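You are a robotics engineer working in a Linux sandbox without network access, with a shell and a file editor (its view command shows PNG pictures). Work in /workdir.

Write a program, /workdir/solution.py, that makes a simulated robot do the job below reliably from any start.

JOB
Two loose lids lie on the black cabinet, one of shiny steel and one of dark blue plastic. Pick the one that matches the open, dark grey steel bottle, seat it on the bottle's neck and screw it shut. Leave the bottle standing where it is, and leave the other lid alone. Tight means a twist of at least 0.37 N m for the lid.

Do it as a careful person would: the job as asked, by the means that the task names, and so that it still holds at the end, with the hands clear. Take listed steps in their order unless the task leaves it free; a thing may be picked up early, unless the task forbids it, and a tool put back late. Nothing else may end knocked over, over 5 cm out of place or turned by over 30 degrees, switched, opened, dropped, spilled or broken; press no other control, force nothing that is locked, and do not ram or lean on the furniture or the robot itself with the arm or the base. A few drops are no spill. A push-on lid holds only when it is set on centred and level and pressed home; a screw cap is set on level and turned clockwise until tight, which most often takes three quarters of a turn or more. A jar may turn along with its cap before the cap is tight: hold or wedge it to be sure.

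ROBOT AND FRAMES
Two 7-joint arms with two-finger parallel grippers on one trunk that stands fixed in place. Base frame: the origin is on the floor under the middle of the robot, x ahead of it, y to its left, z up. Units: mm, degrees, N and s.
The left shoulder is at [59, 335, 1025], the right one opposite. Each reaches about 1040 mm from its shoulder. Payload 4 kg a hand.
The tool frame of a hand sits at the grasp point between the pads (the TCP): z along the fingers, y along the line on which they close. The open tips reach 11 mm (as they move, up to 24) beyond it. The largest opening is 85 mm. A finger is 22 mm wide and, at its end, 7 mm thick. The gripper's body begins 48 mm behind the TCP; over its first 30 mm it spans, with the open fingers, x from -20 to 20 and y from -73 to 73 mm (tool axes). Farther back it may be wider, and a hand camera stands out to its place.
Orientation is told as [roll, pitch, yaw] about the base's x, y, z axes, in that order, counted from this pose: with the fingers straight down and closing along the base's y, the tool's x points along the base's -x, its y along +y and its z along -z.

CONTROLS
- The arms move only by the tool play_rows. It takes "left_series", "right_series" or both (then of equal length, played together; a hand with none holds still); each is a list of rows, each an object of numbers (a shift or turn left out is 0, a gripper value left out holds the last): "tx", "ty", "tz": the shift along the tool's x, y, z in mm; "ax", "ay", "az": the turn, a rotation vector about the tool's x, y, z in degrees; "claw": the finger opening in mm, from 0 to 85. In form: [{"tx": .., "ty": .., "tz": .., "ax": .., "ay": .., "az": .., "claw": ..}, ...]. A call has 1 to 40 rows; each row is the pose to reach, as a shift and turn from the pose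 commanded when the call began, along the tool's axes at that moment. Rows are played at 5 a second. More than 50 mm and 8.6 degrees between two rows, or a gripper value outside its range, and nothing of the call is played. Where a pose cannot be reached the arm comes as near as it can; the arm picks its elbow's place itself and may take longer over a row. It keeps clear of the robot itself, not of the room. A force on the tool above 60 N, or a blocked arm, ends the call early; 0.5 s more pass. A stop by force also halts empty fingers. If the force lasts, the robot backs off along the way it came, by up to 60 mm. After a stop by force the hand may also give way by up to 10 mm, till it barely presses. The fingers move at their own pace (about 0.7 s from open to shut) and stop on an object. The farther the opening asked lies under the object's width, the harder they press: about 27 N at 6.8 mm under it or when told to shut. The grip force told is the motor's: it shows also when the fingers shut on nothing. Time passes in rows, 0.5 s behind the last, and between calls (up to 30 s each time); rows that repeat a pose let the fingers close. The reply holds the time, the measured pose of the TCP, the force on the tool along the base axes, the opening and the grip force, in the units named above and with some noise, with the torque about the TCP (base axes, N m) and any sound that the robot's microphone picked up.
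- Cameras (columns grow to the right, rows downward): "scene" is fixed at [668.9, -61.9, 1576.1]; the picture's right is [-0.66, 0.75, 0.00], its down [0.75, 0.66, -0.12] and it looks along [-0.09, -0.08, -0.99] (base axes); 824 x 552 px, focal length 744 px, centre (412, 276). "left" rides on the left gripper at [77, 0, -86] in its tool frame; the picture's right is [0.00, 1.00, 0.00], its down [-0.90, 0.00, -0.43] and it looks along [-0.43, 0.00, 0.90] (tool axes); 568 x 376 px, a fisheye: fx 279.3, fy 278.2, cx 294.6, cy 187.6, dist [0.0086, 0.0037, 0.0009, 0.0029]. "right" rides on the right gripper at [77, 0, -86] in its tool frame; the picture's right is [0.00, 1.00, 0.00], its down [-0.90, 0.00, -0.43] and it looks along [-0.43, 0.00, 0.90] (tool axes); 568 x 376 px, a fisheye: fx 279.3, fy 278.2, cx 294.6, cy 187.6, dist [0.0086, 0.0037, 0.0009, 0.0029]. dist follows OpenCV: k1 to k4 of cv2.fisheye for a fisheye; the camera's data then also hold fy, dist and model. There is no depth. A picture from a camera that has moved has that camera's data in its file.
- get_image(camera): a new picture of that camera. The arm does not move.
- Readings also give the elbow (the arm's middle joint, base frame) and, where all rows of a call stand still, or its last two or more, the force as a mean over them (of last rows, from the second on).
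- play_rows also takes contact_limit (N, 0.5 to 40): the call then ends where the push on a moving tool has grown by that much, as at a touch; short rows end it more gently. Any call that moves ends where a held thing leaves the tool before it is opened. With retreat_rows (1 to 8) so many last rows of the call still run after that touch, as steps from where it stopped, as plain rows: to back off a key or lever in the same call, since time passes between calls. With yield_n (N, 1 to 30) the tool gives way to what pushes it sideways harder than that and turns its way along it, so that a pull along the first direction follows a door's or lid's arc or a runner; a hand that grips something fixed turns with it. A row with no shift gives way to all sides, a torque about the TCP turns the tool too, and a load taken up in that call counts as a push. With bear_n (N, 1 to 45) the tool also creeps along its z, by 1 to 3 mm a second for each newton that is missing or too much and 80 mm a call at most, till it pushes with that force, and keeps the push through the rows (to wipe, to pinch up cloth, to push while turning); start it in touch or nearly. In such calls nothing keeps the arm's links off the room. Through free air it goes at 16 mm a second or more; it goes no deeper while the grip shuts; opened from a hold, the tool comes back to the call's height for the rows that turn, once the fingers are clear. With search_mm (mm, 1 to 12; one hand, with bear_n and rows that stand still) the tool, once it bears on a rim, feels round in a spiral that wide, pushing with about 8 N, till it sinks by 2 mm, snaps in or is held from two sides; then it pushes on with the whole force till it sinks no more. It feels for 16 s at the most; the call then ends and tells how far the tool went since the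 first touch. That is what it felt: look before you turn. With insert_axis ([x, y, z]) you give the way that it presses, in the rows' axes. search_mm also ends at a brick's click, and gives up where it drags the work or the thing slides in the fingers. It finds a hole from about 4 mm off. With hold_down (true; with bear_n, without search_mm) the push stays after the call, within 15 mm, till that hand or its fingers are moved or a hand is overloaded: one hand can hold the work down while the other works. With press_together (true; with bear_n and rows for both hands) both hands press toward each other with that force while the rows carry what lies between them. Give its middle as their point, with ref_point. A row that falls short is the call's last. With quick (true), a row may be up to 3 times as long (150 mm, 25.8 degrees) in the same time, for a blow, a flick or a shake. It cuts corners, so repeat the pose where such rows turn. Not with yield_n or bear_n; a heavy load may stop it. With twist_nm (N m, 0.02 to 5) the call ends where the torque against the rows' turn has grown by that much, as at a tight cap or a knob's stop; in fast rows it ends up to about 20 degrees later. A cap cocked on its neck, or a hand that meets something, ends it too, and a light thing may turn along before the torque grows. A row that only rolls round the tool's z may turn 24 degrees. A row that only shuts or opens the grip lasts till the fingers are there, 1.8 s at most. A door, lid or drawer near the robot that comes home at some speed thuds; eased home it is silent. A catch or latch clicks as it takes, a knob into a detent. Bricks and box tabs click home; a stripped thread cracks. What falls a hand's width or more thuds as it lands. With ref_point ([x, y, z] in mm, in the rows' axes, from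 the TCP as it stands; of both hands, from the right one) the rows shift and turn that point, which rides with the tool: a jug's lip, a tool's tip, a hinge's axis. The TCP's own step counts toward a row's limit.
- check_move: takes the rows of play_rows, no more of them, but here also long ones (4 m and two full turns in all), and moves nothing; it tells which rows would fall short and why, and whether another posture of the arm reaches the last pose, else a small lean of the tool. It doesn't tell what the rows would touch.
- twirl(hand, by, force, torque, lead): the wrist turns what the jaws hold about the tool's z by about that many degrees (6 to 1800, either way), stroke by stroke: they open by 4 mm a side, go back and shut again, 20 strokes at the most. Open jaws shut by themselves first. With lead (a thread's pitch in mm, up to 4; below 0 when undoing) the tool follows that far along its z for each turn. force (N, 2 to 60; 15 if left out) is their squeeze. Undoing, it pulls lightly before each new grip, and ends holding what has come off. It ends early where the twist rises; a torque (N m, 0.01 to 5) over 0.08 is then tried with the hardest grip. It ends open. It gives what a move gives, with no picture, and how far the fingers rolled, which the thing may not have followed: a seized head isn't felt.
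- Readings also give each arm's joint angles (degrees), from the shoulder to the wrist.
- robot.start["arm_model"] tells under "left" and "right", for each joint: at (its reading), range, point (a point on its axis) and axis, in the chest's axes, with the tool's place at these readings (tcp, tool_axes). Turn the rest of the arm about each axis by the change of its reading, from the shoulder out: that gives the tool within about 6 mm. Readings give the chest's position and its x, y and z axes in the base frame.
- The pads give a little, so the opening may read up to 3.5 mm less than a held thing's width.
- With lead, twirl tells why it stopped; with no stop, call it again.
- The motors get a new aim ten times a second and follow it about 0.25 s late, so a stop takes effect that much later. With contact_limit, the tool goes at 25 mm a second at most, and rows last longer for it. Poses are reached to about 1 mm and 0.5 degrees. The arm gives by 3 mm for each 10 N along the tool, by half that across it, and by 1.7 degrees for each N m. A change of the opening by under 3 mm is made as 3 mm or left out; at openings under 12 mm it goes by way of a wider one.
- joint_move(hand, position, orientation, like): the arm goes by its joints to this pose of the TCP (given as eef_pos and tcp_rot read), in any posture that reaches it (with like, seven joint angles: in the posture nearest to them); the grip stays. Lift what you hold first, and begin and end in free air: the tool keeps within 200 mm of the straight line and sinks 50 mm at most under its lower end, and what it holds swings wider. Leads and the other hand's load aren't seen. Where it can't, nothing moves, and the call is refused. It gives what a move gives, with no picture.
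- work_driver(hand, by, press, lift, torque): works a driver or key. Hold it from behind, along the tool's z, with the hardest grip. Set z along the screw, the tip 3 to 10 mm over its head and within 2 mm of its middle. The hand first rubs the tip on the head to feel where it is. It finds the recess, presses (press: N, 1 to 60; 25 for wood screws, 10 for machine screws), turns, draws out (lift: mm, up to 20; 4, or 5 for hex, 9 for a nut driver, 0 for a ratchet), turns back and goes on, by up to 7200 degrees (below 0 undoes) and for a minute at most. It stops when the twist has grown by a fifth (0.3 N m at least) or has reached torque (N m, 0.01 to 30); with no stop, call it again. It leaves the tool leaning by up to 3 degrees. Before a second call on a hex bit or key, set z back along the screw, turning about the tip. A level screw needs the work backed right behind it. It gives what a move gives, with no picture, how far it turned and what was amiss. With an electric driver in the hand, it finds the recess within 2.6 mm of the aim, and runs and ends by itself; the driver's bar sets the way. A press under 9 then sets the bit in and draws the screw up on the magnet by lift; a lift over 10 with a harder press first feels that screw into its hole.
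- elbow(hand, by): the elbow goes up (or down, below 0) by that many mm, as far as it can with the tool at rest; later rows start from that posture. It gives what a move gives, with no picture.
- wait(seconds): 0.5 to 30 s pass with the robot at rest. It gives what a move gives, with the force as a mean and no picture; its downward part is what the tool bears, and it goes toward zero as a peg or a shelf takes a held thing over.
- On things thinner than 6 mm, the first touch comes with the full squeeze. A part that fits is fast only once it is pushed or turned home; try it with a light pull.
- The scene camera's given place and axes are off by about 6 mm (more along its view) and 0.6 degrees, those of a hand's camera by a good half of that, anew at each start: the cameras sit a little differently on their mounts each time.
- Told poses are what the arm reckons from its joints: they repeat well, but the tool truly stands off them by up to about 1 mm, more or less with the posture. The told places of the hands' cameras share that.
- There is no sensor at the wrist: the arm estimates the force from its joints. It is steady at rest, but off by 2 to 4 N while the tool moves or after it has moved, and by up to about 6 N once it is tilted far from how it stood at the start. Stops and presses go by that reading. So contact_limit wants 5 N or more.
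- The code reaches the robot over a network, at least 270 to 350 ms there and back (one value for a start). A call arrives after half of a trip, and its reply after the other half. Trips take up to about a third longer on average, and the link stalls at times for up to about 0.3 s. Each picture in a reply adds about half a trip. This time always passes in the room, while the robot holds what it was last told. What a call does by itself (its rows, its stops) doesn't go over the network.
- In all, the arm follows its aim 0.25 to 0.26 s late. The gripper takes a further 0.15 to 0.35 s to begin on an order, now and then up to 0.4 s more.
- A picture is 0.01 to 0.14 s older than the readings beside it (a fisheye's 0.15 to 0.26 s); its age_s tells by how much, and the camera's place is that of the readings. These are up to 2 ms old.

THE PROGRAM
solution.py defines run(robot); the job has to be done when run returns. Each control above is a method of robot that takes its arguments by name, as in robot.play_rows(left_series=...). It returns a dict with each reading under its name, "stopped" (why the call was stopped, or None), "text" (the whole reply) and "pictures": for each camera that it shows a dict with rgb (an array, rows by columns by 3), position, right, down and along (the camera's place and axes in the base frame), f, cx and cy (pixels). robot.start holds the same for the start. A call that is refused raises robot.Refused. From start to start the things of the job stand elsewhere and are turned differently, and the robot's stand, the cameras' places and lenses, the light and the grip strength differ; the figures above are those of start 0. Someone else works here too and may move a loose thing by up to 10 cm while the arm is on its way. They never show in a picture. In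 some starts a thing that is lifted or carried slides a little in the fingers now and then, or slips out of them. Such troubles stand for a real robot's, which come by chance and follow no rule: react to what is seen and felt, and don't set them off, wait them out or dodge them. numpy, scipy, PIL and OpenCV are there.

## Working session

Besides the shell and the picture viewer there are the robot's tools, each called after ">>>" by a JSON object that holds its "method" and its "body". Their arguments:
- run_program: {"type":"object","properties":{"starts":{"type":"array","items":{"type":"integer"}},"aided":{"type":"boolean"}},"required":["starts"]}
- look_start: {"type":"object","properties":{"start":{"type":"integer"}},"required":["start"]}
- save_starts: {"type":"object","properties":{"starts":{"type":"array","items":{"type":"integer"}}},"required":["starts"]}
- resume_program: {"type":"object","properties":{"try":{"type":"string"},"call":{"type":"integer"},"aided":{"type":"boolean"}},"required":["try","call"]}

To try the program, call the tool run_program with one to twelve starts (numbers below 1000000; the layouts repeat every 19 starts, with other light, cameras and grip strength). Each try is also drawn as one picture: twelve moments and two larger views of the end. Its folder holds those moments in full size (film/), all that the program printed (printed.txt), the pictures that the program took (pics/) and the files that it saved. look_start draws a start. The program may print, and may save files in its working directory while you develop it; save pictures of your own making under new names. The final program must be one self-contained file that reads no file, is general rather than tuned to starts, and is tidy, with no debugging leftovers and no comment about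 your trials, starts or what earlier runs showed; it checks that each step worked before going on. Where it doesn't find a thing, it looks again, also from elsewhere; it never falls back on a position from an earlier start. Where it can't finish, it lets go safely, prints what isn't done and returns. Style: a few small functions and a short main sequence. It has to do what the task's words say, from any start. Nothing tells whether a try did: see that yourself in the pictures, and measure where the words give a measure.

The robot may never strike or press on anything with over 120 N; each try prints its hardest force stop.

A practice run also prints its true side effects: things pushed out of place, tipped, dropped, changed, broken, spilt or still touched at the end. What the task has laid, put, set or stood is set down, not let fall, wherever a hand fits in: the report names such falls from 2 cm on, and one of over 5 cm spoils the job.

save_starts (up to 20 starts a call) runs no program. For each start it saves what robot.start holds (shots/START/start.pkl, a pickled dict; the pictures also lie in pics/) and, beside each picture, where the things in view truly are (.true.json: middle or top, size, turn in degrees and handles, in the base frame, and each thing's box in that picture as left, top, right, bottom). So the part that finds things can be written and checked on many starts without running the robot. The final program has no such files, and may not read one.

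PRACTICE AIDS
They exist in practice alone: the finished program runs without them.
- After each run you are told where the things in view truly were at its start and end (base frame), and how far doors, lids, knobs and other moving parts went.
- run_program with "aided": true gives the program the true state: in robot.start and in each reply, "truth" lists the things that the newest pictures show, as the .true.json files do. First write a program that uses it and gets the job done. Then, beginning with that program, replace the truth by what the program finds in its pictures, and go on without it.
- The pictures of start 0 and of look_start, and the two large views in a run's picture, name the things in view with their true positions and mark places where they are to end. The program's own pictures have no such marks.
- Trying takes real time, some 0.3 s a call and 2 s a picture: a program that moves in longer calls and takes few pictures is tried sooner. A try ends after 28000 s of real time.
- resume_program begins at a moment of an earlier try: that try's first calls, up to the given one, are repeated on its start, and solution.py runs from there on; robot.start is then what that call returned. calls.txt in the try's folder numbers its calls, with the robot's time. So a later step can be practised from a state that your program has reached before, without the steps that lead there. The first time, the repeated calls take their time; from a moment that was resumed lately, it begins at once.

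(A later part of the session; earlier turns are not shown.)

View /workdir/dev/z.png

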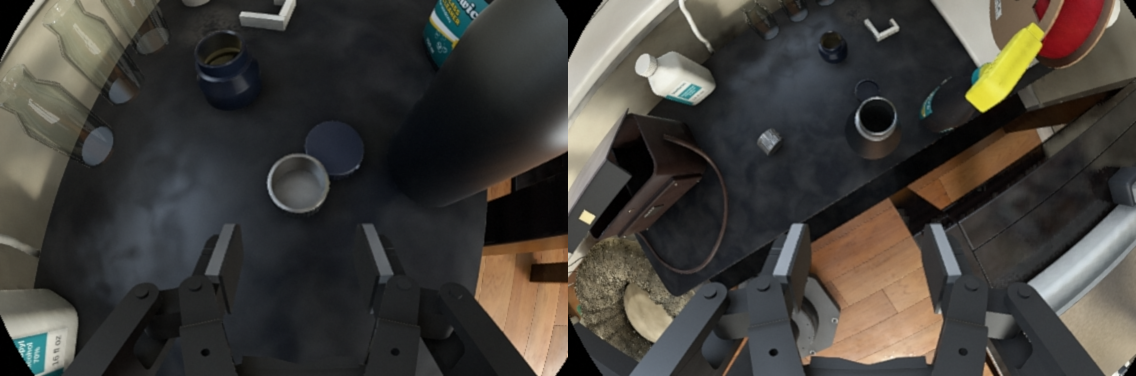

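```bash
cd /workdir && cat dev/sol.py
```

```text
"""Put the steel lid on the open steel bottle and screw it tight.

One hand, the turner, surveys the cabinet with its camera, picks the lid up and sets it on the neck.
The other hand then holds the bottle while the turner screws the lid down, stroke by stroke.
Units are mm, degrees, N and N m, in the base frame. A pose is (position, matrix of the tool's axes).
"""
from collections import namedtuple

import cv2
import numpy as np
from scipy import ndimage
from scipy.optimize import least_squares
from scipy.spatial.distance import cdist
from scipy.spatial.transform import Rotation

# The job
CABINET = 580                    # height of the cabinet's top
LID_WIDTH, LID_BORE, LID_HEIGHT = 38, 34, 28
BOTTLE = ((36, 700), (26, 746), (19, 793), (16, 823))  # outline: (radius, height)
BOTTLE_WIDTH, RIM = 2 * BOTTLE[0][0], BOTTLE[-1][1]
SEATED = RIM + 7                 # top of the lid where it lies loose on the neck
SNUG, TIGHT = 0.2, 0.37          # twist of a lid that has begun to seat, and of a tight one

# The robot
UP = np.array([0, 0, 1.0])
TOOL_DOWN = np.diag([-1.0, 1, -1])  # the tool's axes at roll = pitch = yaw = 0
CAMERA = np.array([77, 0, -86.0])   # hand camera in the tool frame
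WRIST, REACH = 310, 700             # from the wrist to the TCP; from the shoulder to the wrist, with a margin
OVER, SAFE = 895, 930               # a TCP this high passes over all on the cabinet: just, and amply
TOUCH = 8                           # a push that ends a careful move
BRUSH = 12                          # crowding at which the hand would brush something
LID_OPEN, LID_AHEAD = 54, 18        # opening round the lid; how far its middle lies beyond the TCP
HOLD_HEIGHT, HOLD_LEAN = 706, 62    # where and how the bottle is held
HOOK = 24                           # tilt at which the lid's edge is hooked over the neck
STROKE, TIP = 60, 73                # one turn of the lid on the neck; one that tips a fallen lid over


class Failed(Exception):
    """The job can't go on."""


# ---------------------------------------------------------------- pictures

# A round thing seen from above: its contrast pattern, its edge's radius, +1 if that edge brightens outward,
# and the least contrast and the greatest misfit of the radius at which it counts as found.
Mark = namedtuple("Mark", "name contrast radius sign least misfit", defaults=(0.45, 0.9))
NECK = Mark("bottle's neck", lambda ring: ring(14, 15, 16).max(0) - ring(0, 5, 10).max(0), 14.25, 1)
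LID = Mark("steel lid", lambda ring: ring(0, 8, 15).min(0) - ring(23, 26).max(0), 18.8, -1)
LID_ON_NECK = LID._replace(least=0.22, misfit=1.5)
ANY_WAY_UP = LID._replace(contrast=lambda ring: ring(10, 14, 17).max(0) - ring(25, 28).max(0), least=0.25)

# How the lid lies on the cabinet. axis is the heading of its axis if it lies on its side, else None.
Lie = namedtuple("Lie", "top upright axis")


def project(pic, points):
    """Column and row at which the picture shows these points."""
    d = points - np.asarray(pic["position"])
    x, y, z = d @ pic["right"], d @ pic["down"], d @ pic["along"]
    if pic.get("model") == "fisheye":
        r = np.hypot(x, y) + 1e-9
        angle = np.arctan2(r, z)
        scale = angle * np.polyval([*pic["dist"][::-1], 1], angle ** 2) / r
    else:
        scale = 1 / np.maximum(z, 1e-6)
    return np.array([pic["cx"] + pic["f"] * x * scale, pic["cy"] + pic.get("fy", pic["f"]) * y * scale])


def sample(pic, image, points):
    """The image's values at a 2-D array of points; NaN outside it."""
    return cv2.remap(np.float32(image), *np.float32(project(pic, points)), cv2.INTER_LINEAR, borderValue=np.nan)


def brightness(pic, points):
    return np.log(sample(pic, pic["rgb"].min(2), points) + 15)


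def level_grid(centre, span, step=1.0):
    x, y = np.mgrid[-span:span + step / 2:step, -span:span + step / 2:step]
    return centre + np.dstack([x, y, 0 * x])


def compass(count):
    """Level unit vectors all round."""
    a = np.arange(count) * 2 * np.pi / count
    return np.c_[np.cos(a), np.sin(a), 0 * a]


def spot(pics, mark, near, span):
    """The place within span of near, at its height, that looks most like the mark in the pictures, and its contrast."""
    def likeness(plan):
        contrasts = [mark.contrast(lambda *radii: np.array([np.roll(plan, np.int32(np.rint(-r * way[:2])), (0, 1)) for r in radii]))
                     for way in compass(20)]
        weakest = np.sort(np.nan_to_num(contrasts, nan=-1), 0)[1:8].mean(0)
        return cv2.GaussianBlur(weakest, (0, 0), 1)[28:-28, 28:-28]

    grid = level_grid(near, span + 28)
    score = np.quantile([likeness(brightness(pic, grid)) for pic in pics], 0.25, axis=0)
    return grid[28:-28, 28:-28].reshape(-1, 3)[score.argmax()], score.max()


def fit_circle(pic, mark, centre, reach=3):
    """Centre and radius of the mark's edge within reach of centre, and the share of the edge that lies on it."""
    ways, radius = compass(72), mark.radius
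    offsets = np.arange(-2 * reach, 2 * reach + 0.05, 0.1)
    trials = np.mgrid[-1:1:13j, -1:1:13j, -0.4:0.4:7j].reshape(3, -1).T
    for scale in (reach, reach / 3, reach / 10):
        rays = np.nan_to_num(sample(pic, pic["rgb"].min(2), centre + ways[:, None] * (radius + offsets)[:, None]))
        edges = ndimage.gaussian_filter1d(mark.sign * rays, 4, order=1, mode="nearest")
        edges /= edges.max(1, keepdims=True).clip(0.3)
        crossings = np.searchsorted(offsets, scale * (trials[:, :2] @ ways[:, :2].T + trials[:, 2:]) - 0.05)
        votes = edges[np.arange(len(ways)), crossings].clip(0)
        best = votes.sum(1).argmax()
        centre, radius = centre + scale * trials[best] * (1, 1, 0), radius + scale * trials[best, 2]
    return centre, radius, np.mean(votes[best] > 0.4)


def find(pic, mark, near, span):
    """The mark's centre within span of near, at its height, or None."""
    rough, score = spot([pic], mark, near, span)
    centre, radius, share = fit_circle(pic, mark, rough)
    return centre if score > mark.least and share > 0.6 and abs(radius - mark.radius) < mark.misfit else None


def lid_lie(pic, near, span):
    """How the lid lies within span of near, or None. Upside down it shows a rim, on its side ribs along its axis."""
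    rough, score = spot([pic], ANY_WAY_UP, near, span)
    top, radius, share = fit_circle(pic, LID, rough, reach=5)
    if share > 0.8 and abs(radius - LID.radius) < 1.5:
        rays = brightness(pic, top + compass(36)[:, None] * np.arange(8, 19)[:, None])
        return Lie(top, np.median(rays[:, 8:].max(1) - rays[:, :8].min(1)) < 0.25, None)
    dx, dy = np.gradient(brightness(pic, level_grid(rough, 9, 0.3)))
    ribs = (dy - 1j * dx) ** 2
    if score > 0.3 and abs(ribs.sum()) > 0.5 * abs(ribs).sum():
        return Lie(rough, False, np.angle(ribs.sum(), deg=True) / 2)
    return None


def remounted(pic, mount):
    """The picture with its camera shifted and turned by the six numbers of mount."""
    axes = np.column_stack([pic["right"], pic["down"], pic["along"]])
    right, down, along = (axes @ Rotation.from_rotvec(mount[3:], degrees=True).as_matrix()).T
    return dict(pic, position=pic["position"] + axes @ mount[:3], right=right, down=down, along=along)


def calibrate(tracks):
    """The camera mount at which each track's sightings, (picture, point) of one thing, agree best."""
    def misfit(v):
        pixels = [project(remounted(pic, v[:6]), np.r_[place, point[2]]) - project(pic, point)
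                  for place, track in zip(v[6:].reshape(-1, 2), tracks) for pic, point in track]
        return np.r_[v[:3] / 3.5, v[3:6] / 0.35, np.ravel(pixels) / 0.5]
    guess = np.r_[np.zeros(6), np.ravel([track[-1][1][:2] for track in tracks])]
    return least_squares(misfit, guess, loss="soft_l1").x[:6]


def relief(pics, centre):
    """Top points of what stands round centre, found as the heights at which the pictures agree."""
    def blur(image, sigma=2):
        return cv2.GaussianBlur(np.float32(image), (0, 0), sigma)

    images = [np.log(pic["rgb"].mean(2) + 25) for pic in pics]
    images = [blur(image, 0.7) - blur(image, 3) for image in images]
    for pic, image in zip(pics, images):
        image[int(pic["cy"]) + 45:] = np.nan  # the fingers
    heights, scores = np.arange(CABINET - 40, SAFE - 40, 6.0), []
    for height in heights:
        grid = level_grid(np.r_[centre[:2], height], 350, 2.5)
        views = np.array([sample(pic, image, grid) for pic, image in zip(pics, images)])
        count = blur(np.isfinite(views).sum(0))
        views = np.array([view / np.sqrt(blur(view ** 2) + 0.015 ** 2) for view in np.nan_to_num(views)])
        scores.append(blur(views.sum(0) ** 2 - (views ** 2).sum(0)) / np.maximum(count * (count - 1), 24))
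    grid[..., 2] = heights[np.argmax(scores, 0)]
    patches = ndimage.label((np.max(scores, 0) > 0.38) & (grid[..., 2] > CABINET + 15))[0]
    solid = (patches > 0) & (np.bincount(patches.ravel())[patches] > 25)
    return grid[::2, ::2][solid[::2, ::2]]


def bare_spots(pics, lid):
    """Free places for the lid: its own, and those where the cabinet looks as plain as round it, far from any edge."""
    grid = level_grid(lid - LID_HEIGHT * UP, 200, 2.5)
    colours = np.log(np.sort([sample(pic, pic["rgb"], grid) for pic in pics], 0)[len(pics) // 2] + 15)
    odd = colours - np.median(np.nan_to_num(colours[apart(grid, lid) < 60]), 0)
    plain = (abs(odd).max(2) < 0.5) & (np.ptp(odd, axis=2) < 0.18) | (apart(grid, lid) < 32)
    free = 2.5 * ndimage.distance_transform_edt(np.pad(plain, 1))[1:-1, 1:-1] > 50
    return np.vstack([lid, grid[::10, ::10][free[::10, ::10]] + LID_HEIGHT * UP])


# ---------------------------------------------------------------- arms

def aim(heading, lean):
    """Tool axes with the fingers leaning from straight down toward heading, and the camera on top."""
    return Rotation.from_euler("yz", [lean, heading + 180], degrees=True).as_matrix() @ TOOL_DOWN


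def apart(a, b):
    return np.linalg.norm((a - b)[..., :2], axis=-1)


class Arm:
    def __init__(self, robot, name):
        self.robot, self.name, self.side = robot, name, 1 if name == "left" else -1
        self.shoulder = np.array([59, 335 * self.side, 1025])
        self.mount = np.zeros(6)
        self.reply = robot.start
        self.goal = self.pose()  # the commanded pose, from which rows count
        self.standoff = None     # the pose to back off to from the last grasp

    def read(self, key):
        return np.array(self.reply[f"{self.name}_{key}"], float)

    def pose(self):
        return self.read("eef_pos"), Rotation.from_euler("xyz", self.read("tcp_rot"), degrees=True).as_matrix() @ TOOL_DOWN

    def play(self, rows, **options):
        self.reply = self.robot.play_rows(**{self.name + "_series": rows}, **options)

    def move(self, *poses, step=40, **options):
        """Go through the poses in straight lines; True if the last is reached."""
        origin, frame = position, axes = self.goal
        rows = []
        for to, to_axes in poses:
            turn = Rotation.from_matrix(axes.T @ to_axes).as_rotvec(degrees=True)
            count = int(max(np.linalg.norm(to - position) / step, np.linalg.norm(turn) / 8)) + 1
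            for part in np.arange(1, count + 1) / count:
                turned = Rotation.from_matrix(frame.T @ axes) * Rotation.from_rotvec(turn * part, degrees=True)
                row = np.r_[frame.T @ (position + (to - position) * part - origin), turned.as_rotvec(degrees=True)]
                rows.append(dict(zip(("tx", "ty", "tz", "ax", "ay", "az"), row.tolist())))
            position, axes = to, to_axes
        self.play(rows, **options)
        now, now_axes = self.pose()
        off = np.degrees(Rotation.from_matrix(axes.T @ now_axes).magnitude())
        reached = not self.reply["stopped"] and off < 4 and np.linalg.norm(now - position) < 8
        self.goal = (position, axes) if reached else (now, axes if off < 0.6 else now_axes)
        return reached

    def rise(self, height=SAFE):
        position, axes = self.goal
        return position[2] >= height or self.move((np.r_[position[:2], height], axes))

    def swing(self, position, axes, like):
        """Go by the joints, into the posture nearest to like."""
        angles = Rotation.from_matrix(axes @ TOOL_DOWN).as_euler("xyz", degrees=True)
        self.reply = self.robot.joint_move(hand=self.name, position=list(position), orientation=angles.tolist(), like=like)
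        self.goal = np.array(position, float), axes

    def grip(self, opening):
        """Set the fingers and tell the gap that they reach."""
        self.play([{"claw": opening}])
        return self.read("finger_gap")

    def look(self):
        return remounted(self.robot.get_image(camera=self.name)["pictures"][self.name], self.mount)

    def heading(self, point):
        return np.degrees(np.arctan2(*(point - self.shoulder)[1::-1]))

    def reaches(self, position, axes, reach=REACH):
        return np.linalg.norm(position - WRIST * axes[:, 2] - self.shoulder) < reach

    def lean(self, point, turn=0):
        """The least lean at which the TCP reaches the point, turned that far from the arm's own heading."""
        return next((lean for lean in range(20, 52) if self.reaches(point, aim(self.heading(point) + turn, lean))), 52)

    def view(self, camera, turn=0):
        """A picture from that camera position."""
        axes = aim(self.heading(camera) + turn, self.lean(camera - 110 * UP, turn))
        self.move((camera - axes @ CAMERA, axes))
        return self.look()

    def locate(self, mark, near, height=1060, or_else=None):
        """Find the mark from above: near where it last was, then from other places and farther afield."""
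        self.rise()
        pics = []
        for shift, span in (((-50, 0), 130), ((-90, 90), 200), ((-90, -90), 200), ((30, 0), 260), ((-170, 0), 260)):
            pics.append(self.view(np.r_[near[:2] + shift, height]))
            found = find(pics[-1], mark, near, span)
            if found is not None:
                return found
        if or_else:
            found, score = spot(pics, or_else, near, 300)
            print("DBG fallen", found.round(), round(score, 2))
            if score > or_else.least:
                return found
        raise Failed(f"the {mark.name} is not to be seen")


# ---------------------------------------------------------------- ways in

def hand_shape(opening):
    """Balls (x, y, z, radius) in the tool frame that make up the fingers, knuckles, camera, wrist and a held lid."""
    y, tip = opening / 2, 31 - 0.28 * opening
    half = [(7, y + 3, tip, 4), (-7, y + 3, tip, 4), (0, y + 3, -8, 9), (0, y + 8, -28, 14), (0, 43 + y / 4, -52, 20),
            (0, 43 + y / 4, -70, 20), (0, 15, -68, 20), (77, 5, -100, 28), (65, 25, -178, 28)]
    wrist = [(0, 0, z, 38 if z > -150 else 47) for z in range(-115, -360, -35)]
    held = [(0, 0, LID_AHEAD, 24)] * (opening == LID_WIDTH)
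    return np.vstack([half, np.multiply(half, (1, -1, 1, 1)), wrist + held])
< truncated lines 298-349 >
...g(heading, first, count):
    return [aim(heading, lean) for lean in np.linspace(first, first + TIP, count)]


def plan_tip(arm, lid, spots, obstacles):
    """Place, heading and first lean of the stroke that tips the lid over with the hand clearest."""
    plans = []
    for place in spots:
        for turn in range(-60, 61, 20):
            heading = arm.heading(place) + turn
            for first in range(0, 11, 2):
                arc = tipping(heading, first, 5)
                if all(arm.reaches(lid_grasp(place, axes), axes, REACH + 20) for axes in arc):
                    cost = max(crowding(LID_OPEN, axes, way_in(lid_grasp(place, axes), axes, 30)[1:], obstacles) for axes in arc)
                    if cost < BRUSH:
                        plans.append((cost + (turn / 60) ** 2 + first / 5 + apart(place, lid) / 200, place, heading, first))
                    break
    if not plans:
        raise Failed("there is no room to turn the fallen lid over")
    return min(plans, key=lambda plan: plan[0])[1:]


def hold_axes(heading):
    """Tool axes for holding the bottle, with the camera underneath, clear of the other hand."""
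    return aim(heading, HOLD_LEAN) * (-1, -1, 1)


def plan_hold(arm, top, room, tried):
    """Heading and path to the bottle's body that keep the hand clearest."""
    obstacles, plans = room[apart(room, top) < 420], []
    for turn in range(-25, 61, 5):
        heading = arm.heading(top) - arm.side * turn
        axes = hold_axes(heading)
        path = way_in(np.r_[top[:2], HOLD_HEIGHT], axes, 80)
        if all(arm.reaches(point, axes) for point in path) and all(abs(heading - h) > 8 for h in tried):
            plans.append((crowding(85, axes, path, obstacles) + ((turn - 5) / 40) ** 2, heading, path))
    if not plans:
        raise Failed("there is no free way to hold the bottle")
    return min(plans, key=lambda plan: plan[0])[1:]


# ---------------------------------------------------------------- steps

def park(arm):
    arm.rise()
    arm.swing((400, 340 * arm.side, 1060), TOOL_DOWN, like=[-40, 15, -50, 100, 10, 75, 160])


def ready(arm):
    arm.rise()
    arm.swing((480, 120 * arm.side, 1000), aim(-15 * arm.side, 25), like=[24, 10, -8, 110, 14, 36, -26])


def glance(robot, arms):
    """Rough places of the lid and the neck from the scene camera; the middle of the reach for what it doesn't show."""
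    middles = np.array([[700, 0, CABINET + LID_HEIGHT], [700, 0, RIM]], float)
    for attempt in range(2):
        pic = robot.get_image(camera="scene")["pictures"]["scene"]
        places = [find(pic, mark._replace(misfit=2), middle, 250) for mark, middle in zip((LID, NECK), middles)]
        if attempt or all(place is not None for place in places):
            return [middle if place is None else place for place, middle in zip(places, middles)]
        for arm in arms:
            park(arm)


def survey(arm, lid, neck):
    """Look the place over and set the hand camera's mount right; tell lid, neck, obstacles and free places."""
    arm.grip(85)
    ready(arm)
    middle = np.r_[(lid + neck)[:2] / 2, 1070]
    shifts = [(x, y * (-1) ** k * arm.side, 0) for k, x in enumerate((-210, -110, -10)) for y in (110, 10, -90)]
    pics = [arm.view(middle + shift) for shift in shifts]
    lid, neck = arm.locate(LID, lid), arm.locate(NECK, neck)
    pics += [arm.view(neck + (-30, 0, 190), turn) for turn in (-40, 40)]
    tracks = []
    for mark, near in ((LID, lid), (NECK, neck)):
        track = [(pic, point) for pic in pics if (point := find(pic, mark, near, 130)) is not None]
        if track:
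            usual = max((point for _, point in track), key=lambda a: sum(apart(a, b) < 12 for _, b in track))
            tracks.append([(pic, point) for pic, point in track if apart(point, usual) < 12])
    if tracks:
        arm.mount = calibrate(tracks)
    pics = [remounted(pic, arm.mount) for pic in pics]
    room = relief(pics, middle - (40, 0, 0))
    return lid, neck, room[(apart(room, lid) > 45) & (apart(room, neck) > 50)], bare_spots(pics, lid)


def holding(arm):
    return arm.read("gripper_force") > 8


def holds(arm, width):
    return holding(arm) and abs(arm.read("finger_gap") - (width - 1.5)) < 3.5


def take(arm, width):
    """Close gently on something this wide; True if it is held."""
    arm.grip(width - 3)
    return holds(arm, width)


def approach(arm, path, axes):
    """Go carefully down the path to its standoff; True if nothing was in the way."""
    arm.standoff = path[1], axes
    return arm.move((path[0], axes)) and arm.move(arm.standoff, contact_limit=TOUCH)


def let_go(arm, opening):
    """Open the fingers, back off the way they came and go up."""
    arm.grip(opening)
    if arm.standoff and arm.goal[0][2] < arm.standoff[0][2]:
        arm.move(arm.standoff, step=15)
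    arm.standoff = None
    arm.rise()


def pick_lid(arm, lid, neck, room):
    """Take the lid and lift it; tell how it lay, the heading and lean of the grasp and where the neck was."""
    tried, axis = [], None
    for _ in range(7):
        neck, lid = arm.locate(NECK, neck), arm.locate(LID, lid, or_else=ANY_WAY_UP)
        heading, lean, path = plan_pick(arm, lid, axis, neck, room, tried)
        axes = aim(heading, lean)
        arm.grip(LID_OPEN)
        if not approach(arm, path, axes):
            tried.append(heading)
        elif (lie := lid_lie(arm.look(), lid, 10)) and askew(heading, axis := lie.axis, 90) < 15:
            if not arm.move((lid_grasp(lie.top, axes), axes), step=5, contact_limit=TOUCH):
                tried.append(heading)
            elif take(arm, LID_WIDTH if askew(heading, axis, 180) < 45 else LID_HEIGHT):
                arm.standoff = None
                arm.move((arm.goal[0] + 30 * UP, axes), step=15)
                return lie, heading, lean, neck
        let_go(arm, LID_OPEN)
        ready(arm)
    raise Failed("the lid could not be picked up")


def carry(arm, position, axes, obstacles):
    """Take the held lid there, straight if the way is clear and else over the top; True if it arrives."""
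    if not holding(arm):
        return False
    start, start_axes = arm.goal
    if max(crowding(LID_WIDTH, way, np.linspace(start, position, 3), obstacles) for way in (start_axes, axes)) > BRUSH / 4:
        if not (arm.rise(OVER) and arm.move((np.r_[position[:2], OVER], axes))):
            return False
    return arm.move((position, axes), step=25) and holding(arm)


def set_down(arm, place, axes, obstacles):
    """Carry the held lid to that place on the cabinet and lower it until it touches; True unless it is lost."""
    grasp = lid_grasp(place, axes)
    if not carry(arm, grasp + 25 * UP, axes, obstacles):
        return False
    arm.move((grasp - 2 * UP, axes), step=3, contact_limit=TOUCH - 2)
    return True


def set_upright(arm, lie, held_at, lean, spots, obstacles):
    """Set the held lid down in a free place and tip it over, a quarter turn at a time; tell that place."""
    place, heading, first = plan_tip(arm, lie.top, spots, obstacles)
    if askew(held_at, lie.axis, 180) > 45:  # held by its ends: it can only be laid ready for a better grasp
        ways = [aim(heading + turn, lean) for turn in (-70, 70)]
        way = min(ways, key=lambda axes: crowding(LID_OPEN, axes, way_in(lid_grasp(place, axes), axes, 0), obstacles))
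        set_down(arm, place, way, obstacles)
        return place
    axes, arc = aim(heading, lean), tipping(heading, first, 11)
    beyond = place + 10 * aim(heading, 0)[:, 0]  # the lid topples backward
    for _ in range(5 if set_down(arm, place, axes, obstacles) else 0):
        arm.grip(LID_OPEN)
        arm.move((arm.goal[0] + 10 * UP, arm.goal[1]), (lid_grasp(place, axes) - 60 * axes[:, 2], axes), step=15)
        lie = lid_lie(arm.look(), place, 30)
        if not lie or lie.upright or askew(heading, lie.axis, 180) > 15:
            break
        grasp = lid_grasp(lie.top, arc[0])
        arm.move((grasp + 40 * UP, arc[0]))
        if not (arm.move((grasp, arc[0]), step=5, contact_limit=TOUCH) and take(arm, LID_WIDTH)):
            break
        if arm.move(*[(lid_grasp(beyond + 18 * UP, tilt), tilt) for tilt in arc]):
            arm.move((lid_grasp(beyond, arc[-1]), arc[-1]), step=3, contact_limit=TOUCH)
    return place


def lid_in_hand(arm, pic):
    """From the TCP to the middle of the held lid's top, as the picture shows it; None if it doesn't."""
    position, axes = arm.pose()
    centre, radius, share = fit_circle(pic, LID, 2 * position - lid_grasp(position, axes), reach=6)
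    top = pic["position"] + (centre - pic["position"]) * (LID.radius - 0.2) / radius
    print("DBG inhand", (top - (2 * position - lid_grasp(position, axes))).round(1), round(radius, 2), round(share, 2))
    return top - position if share > 0.5 else None


def lower_lid(arm, neck, offset, heading, lean):
    """Hook the lid's near edge over the neck, level the lid and lower it; True if it comes to rest on the thread."""
    def pose(back, depth, tilt):
        axes = aim(heading, lean + tilt)
        return neck - (LID_BORE / 2 + back) * ahead - depth * UP - axes @ edge, axes

    def sunk():
        return pose(0, 0, 0)[0][2] - arm.pose()[0][2]

    ahead, thread = aim(heading, 0)[:, 0], RIM + LID_HEIGHT - SEATED
    edge = aim(heading, lean).T @ (offset - LID_HEIGHT * UP - LID_BORE / 2 * ahead)
    arm.move(pose(7, -30, HOOK), pose(7, -6, HOOK), step=12)
    neck = neck + 0.7 * (arm.goal[0] - arm.pose()[0])
    levelling = [pose(-4, 5, tilt) for tilt in np.linspace(HOOK, 0, 5)]
    arm.move(pose(7, 5, HOOK), *levelling, pose(0, 12, 0), step=2.5, contact_limit=TOUCH - 2)
    if sunk() > 8:
        arm.move(pose(0, thread + 12, 0), step=2, contact_limit=TOUCH - 2)
    print("DBG seat", sunk().round(1))
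    return 8 < sunk() < thread + 9


def seat_lid(arm, lean, neck, room):
    """Set the held lid on the neck and let go of it, unless it is lost or won't go on; tell where the neck was."""
    asides = [0, 2, -2]
    for _ in range(6):
        heading = arm.heading(neck)
        axes, (ahead, aside, _) = aim(heading, lean), aim(heading, 0).T
        hover = np.r_[(lid_grasp(neck, axes) - 70 * ahead)[:2], OVER]
        if not (asides and carry(arm, hover, axes, with_bottle(room, neck, neck))):
            break
        pic = arm.look()
        offset, seen = lid_in_hand(arm, pic), find(pic, NECK, neck, 130)
        if offset is None:
            break
        if seen is None:
            neck = arm.locate(NECK, neck)
        elif apart(seen, neck) > 10:
            neck = seen
        elif lower_lid(arm, seen + asides.pop(0) * aside, offset, heading, lean):
            let_go(arm, LID_OPEN)
        else:
            arm.rise(OVER)
    return neck


def hold_bottle(holder, turner, top, room):
    """Close the holder round the bottle's body, watched by the turner's camera; tell where the lid's top is."""
    tried = []
    holder.grip(85)
    holder.swing((580, 230 * holder.side, 1020), hold_axes(-12 * holder.side), like=[20, 45, 10, 125, 0, -40, 160])
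    for _ in range(5):
        top = turner.locate(LID_ON_NECK, top, height=1140)
        heading, path = plan_hold(holder, top, room, tried)
        if not approach(holder, path, hold_axes(heading)):
            tried.append(heading)
        elif (seen := find(turner.look(), LID_ON_NECK, top, 3)) is not None and apart(seen, top) < 2:
            if not holder.move((path[2], hold_axes(heading)), step=5, contact_limit=TOUCH - 2):
                tried.append(heading)
            elif holder.grip(0) and holds(holder, BOTTLE_WIDTH):
                return top
        let_go(holder, 85)
    raise Failed("the bottle could not be held")


def screw_tight(turner, holder, top):
    """Run the lid down in long, light strokes, then tighten it in short, hard ones till two in a row show it tight."""
    def twist():
        return (turner.reply[turner.name + "_torque"][2] - turner.reply[holder.name + "_torque"][2]) / 2

    own, lean = turner.heading(top), turner.lean(top, STROKE / 2)
    top = find(turner.view(top + (-20, 0, 190)), LID_ON_NECK, top, 10)
    if top is None:
        raise Failed("the lid is not on the neck")
    arc = [aim(heading, lean) for heading in own + np.linspace(STROKE / 2, -STROKE / 2, 9)]
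    start = lid_grasp(top, arc[0])
    turner.move((start + 60 * UP, arc[0]))
    if not turner.move((start, arc[0]), step=5, contact_limit=TOUCH):
        raise Failed("the fingers don't get round the lid")
    twists = [0]
    for stroke in range(1, 31):
        snug = twists[-1] > SNUG
        turner.grip(0 if snug or stroke > 7 else LID_WIDTH - 3)
        if not (holds(turner, LID_WIDTH) and holds(holder, BOTTLE_WIDTH)):
            raise Failed("the lid or the bottle is not held")
        poses = [(lid_grasp(top - min(0.5 * stroke, 3.5) * UP, axes), axes) for axes in arc[:3 if snug else None]]
        turner.move(*poses[1:])
        loaded = twist()
        turner.grip(LID_OPEN - 6)
        twists.append(loaded - twist())
        if min(twists[-2:]) > TIGHT:
            print("DBG twists", np.round(twists[1:], 2), "lean", lean)
            return
        turner.move(*poses[-2::-1])
    print("DBG twists", np.round(twists[1:], 2))
    raise Failed("the lid does not get tight")


def bring_lid(arm, lid, neck, room, spots):
    """Pick the lid up and seat it, afresh if it is lost or won't go on; tell where its top is."""
    for _ in range(15):
        lie, heading, lean, neck = pick_lid(arm, lid, neck, room)
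        lid = lie.top
        try:
            if lie.upright:
                neck = seat_lid(arm, lean, neck, room)
            else:
                lid = set_upright(arm, lie, heading, lean, spots, with_bottle(room, neck, lid))
        finally:
            if holding(arm) and arm.goal[0][2] > lid[2] + 20:
                set_down(arm, lie.top, aim(heading, lean), with_bottle(room, neck, lid))
            let_go(arm, LID_OPEN)
        ready(arm)
        pic = arm.view(neck + (-40, 0, 230))
        span = 130 if find(pic, NECK, neck, 130) is None else 10
        if (top := find(pic, LID_ON_NECK, np.r_[neck[:2], SEATED], span)) is not None:
            return top
    raise Failed("the lid could not be seated on the neck")


def run(robot):
    left, right = Arm(robot, "left"), Arm(robot, "right")
    lid, neck = glance(robot, (left, right))
    turner, holder = (right, left) if neck[1] < -90 else (left, right)
    try:
        park(holder)
        lid, neck, room, spots = survey(turner, lid, neck)
        top = bring_lid(turner, lid, neck, room, spots)
        top = hold_bottle(holder, turner, top, room)
        screw_tight(turner, holder, top)
        print("Done: the lid is screwed tight.")
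    except (Failed, robot.Refused) as trouble:
        print(f"Not done, the bottle is not shut tight: {trouble}.")
    let_go(turner, LID_OPEN)
    turner.move((turner.goal[0] + (-100, 60 * turner.side, 70), turner.goal[1]))
    let_go(holder, 85)
    turner.look()
```

```bash
cd /workdir && cat dev/wrap.py; cat dev/sum.sh; ls; ls dev
```

```text
# ---- development wrapper
import pickle, traceback, builtins, time as _time
_run, _LOG, _OUT = run, [], []
def print(*a, **k):
    s = " ".join(map(str, a)); _OUT.append(s)
    if not s.startswith(("DBG", " ")): builtins.print(s)
class _Proxy:
    def __init__(s, robot): s._r, s.start, s.Refused, s.n, s.last = robot, robot.start, robot.Refused, 0, robot.start
    def __getattr__(s, name):
        def call(**k):
            import sys
            f = sys._getframe(1); names = []
            while f and f.f_code.co_name != 'run': names.append(f.f_code.co_name); f = f.f_back
            r = getattr(s._r, name)(**k); s.n += 1
            who = '/'.join(n for n in names[::-1] if n not in ('play', '<listcomp>'))
            if name == 'get_image':
                tr = [t for t in r.get('truth', []) if t['name'] == 'steel bottle' or t.get('size') == [38, 38, 28]]
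                _LOG.append((who, k['camera'], {a: b for a, b in s.last.items() if a not in ('pictures', 'text', 'truth', 'arm_model')}, r['pictures'][k['camera']], tr))
                _OUT.append(f"  {s.n:3d} {who} pic{len(_LOG)-1} " + ' '.join(f"{t['name'][:3]}{[round(c) for c in t['centre']]}y{t['yaw']:.0f}t{t['tilt']}" for t in tr))
            elif 'left_eef_pos' in r:
                s.last = r
                h = k.get('hand') or ('left' if 'left_series' in k else 'right')
                extra = [l for l in r['text'].split('\n') if not l.startswith(('time', 'left_', 'right_', 'chest', 'right joints', 'left joints'))]
                _OUT.append(f"  {s.n:3d} {r['time']:.0f}s {who} {h[0]} p{r[h+'_eef_pos']} r{[round(a,1) for a in r[h+'_tcp_rot']]} F{r[h+'_wrist_force']} g{r[h+'_finger_gap']}/{r[h+'_gripper_force']} q{[round(a) for a in r[h+'_joint angles']]}" + (f" !! {extra}" if extra else ''))
            return r
        return call
def _spy(name, show):
    f = globals()[name]
    def g(*a, **k):
        t = _time.process_time(); r = f(*a, **k); _OUT.append(f"DBG {name} {show(a, r)} ({_time.process_time()-t:.1f}s)"); _SAVE.setdefault(name, []).append(tuple(r) if isinstance(r, tuple) else r); return r
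    globals()[name] = g
_SAVE = {}
_spy('calibrate', lambda a, r: f"{[len(t) for t in a[0]]} {r.round(2)}")
_spy('relief', lambda a, r: len(r))
_spy('plan_pick', lambda a, r: f"lid{a[1].round(1)} axis {a[2] and round(a[2])} neck{a[3].round(1)} heading {r[0]:.0f} lean {r[1]}")
_spy('plan_tip', lambda a, r: f"{len(a[2])} spots, {r[0].round()} heading {r[1]:.0f} first {r[2]}")
_spy('lid_lie', lambda a, r: r and f"{r.top.round(1)} up {r.upright} axis {r.axis and round(r.axis)}")
_spy('plan_hold', lambda a, r: f"top{a[1].round(1)} heading {r[0]:.0f}")
def run(robot):
    try: _run(_Proxy(robot))
    except Exception: s = traceback.format_exc(); _OUT.append(s); builtins.print(s[-300:])
    finally:
        open('trace.txt', 'w').write('\n'.join(_OUT) + '\n'); pickle.dump((_LOG, _SAVE), open('log.pkl', 'wb'))
#!/bin/bash
# summary of runs with the given prefix
for d in $(ls -d /workdir/runs/$1_start* | sort -V); do echo "== $(basename $d)"; grep -E "^DBG (cal|plan|inh|seat|search|twist|note|lid_lie|fallen)|!!|^Not|^Trace|Error" $d/trace.txt | sed -E 's/^DBG //; s/ \([0-9.]+s\)//; s/ r\[.* !! / !! /; s/ +/ /g' | cut -c1-${2:-150}; done
dev
pics
runs
shots
solution.py
start0
__pycache__
cam.py
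common.py
det.py
exp_base.py
exp_data.py
exp_deep.py
exp_rel.py
exp_slip.py
exp_survey.py
exp_tilt.py
exp_tip.py
exp_tol.py
exp_tol2.py
exp_twist.py
kin.py
lay.py
m0.png
m1.png
m2.png
mont.py
per.py
room.py
sol.py
sol_v1.py
sol_v2.py
sum.sh
t1.py
t10.py
t11.py
t12.py
t13.py
t14.py
t15.py
t16.py
t17.py
t2.py
t3.py
t4.py
t5.py
t6.py
t7.py
t8.py
t9.py
tiles.py
wrap.py
z.png
```

```bash
cd /workdir && sed -n 295,352p dev/sol.py
```

```text
    held = [(0, 0, LID_AHEAD, 24)] * (opening == LID_WIDTH)
    return np.vstack([half, np.multiply(half, (1, -1, 1, 1)), wrist + held])


def crowding(opening, axes, path, obstacles):
    """How much of the obstacles, each solid from its top point down, comes close to a hand that follows the path."""
    shape = hand_shape(opening)
    stations = np.vstack([np.linspace(a, b, 7) for a, b in zip(path, path[1:])])
    balls = (stations[:, None] + shape[:, :3] @ axes.T).reshape(-1, 3)
    gaps = np.hypot(cdist(balls[:, :2], obstacles[:, :2]), np.maximum(balls[:, 2:] - obstacles[:, 2], 0))
    gaps = (gaps - np.tile(shape[:, 3], len(stations))[:, None]).min(0)
    return np.exp(-np.maximum(gaps, 0) / 6).sum()


def way_in(grasp, axes, run):
    """Path down from the safe height and then along the fingers, for the last run, to the grasp."""
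    standoff = grasp - run * axes[:, 2]
    return [np.r_[standoff[:2], SAFE], standoff, grasp]


def lid_grasp(top, axes):
    """Where the TCP is when it holds a lid with its top here."""
    return top - LID_HEIGHT / 2 * UP - LID_AHEAD * axes[:, 2]


def with_bottle(room, neck, near):
    """The obstacles round near, the bottle among them."""
    outline = [np.r_[neck[:2], height] + radius * compass(100) for radius, height in BOTTLE]
    return np.vstack([room[apart(room, near) < 350], *outline])


def askew(heading, axis, period):
    """How far the heading is from the axis, if both repeat after period; 0 where there is no axis."""
    return 0 if axis is None else abs((heading - axis + period / 2) % period - period / 2)


def plan_pick(arm, lid, axis, neck, room, tried):
    """Heading, lean and path that keep the hand clearest; the lean must also do for the way to the neck."""
    obstacles, least, plans = with_bottle(room, neck, lid), arm.lean(neck + 40 * UP), []
    for turn in range(-90, 91, 10):
        for lean in range(least, max(least, 45) + 1, 10):
            heading = arm.heading(lid) + turn
            axes = aim(heading, lean)
            path = way_in(lid_grasp(lid, axes), axes, 60)
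            if (all(arm.reaches(point, axes) for point in path) and all(abs(heading - h) > 15 for h in tried)
                    and askew(heading, axis, 90) <= 5 and (cost := crowding(LID_OPEN, axes, path, obstacles)) < BRUSH):
                cost += askew(heading, axis, 180) / 15 + (turn / 90) ** 2 + abs(lean - least - 10) / 100
                plans.append((cost, heading, lean, path))
    if not plans:
        raise Failed("there is no free way to the lid")
    return min(plans, key=lambda plan: plan[0])[1:]


def tipping(heading, first, count):
    return [aim(heading, lean) for lean in np.linspace(first, first + TIP, count)]


def plan_tip(arm, lid, spots, obstacles):
```

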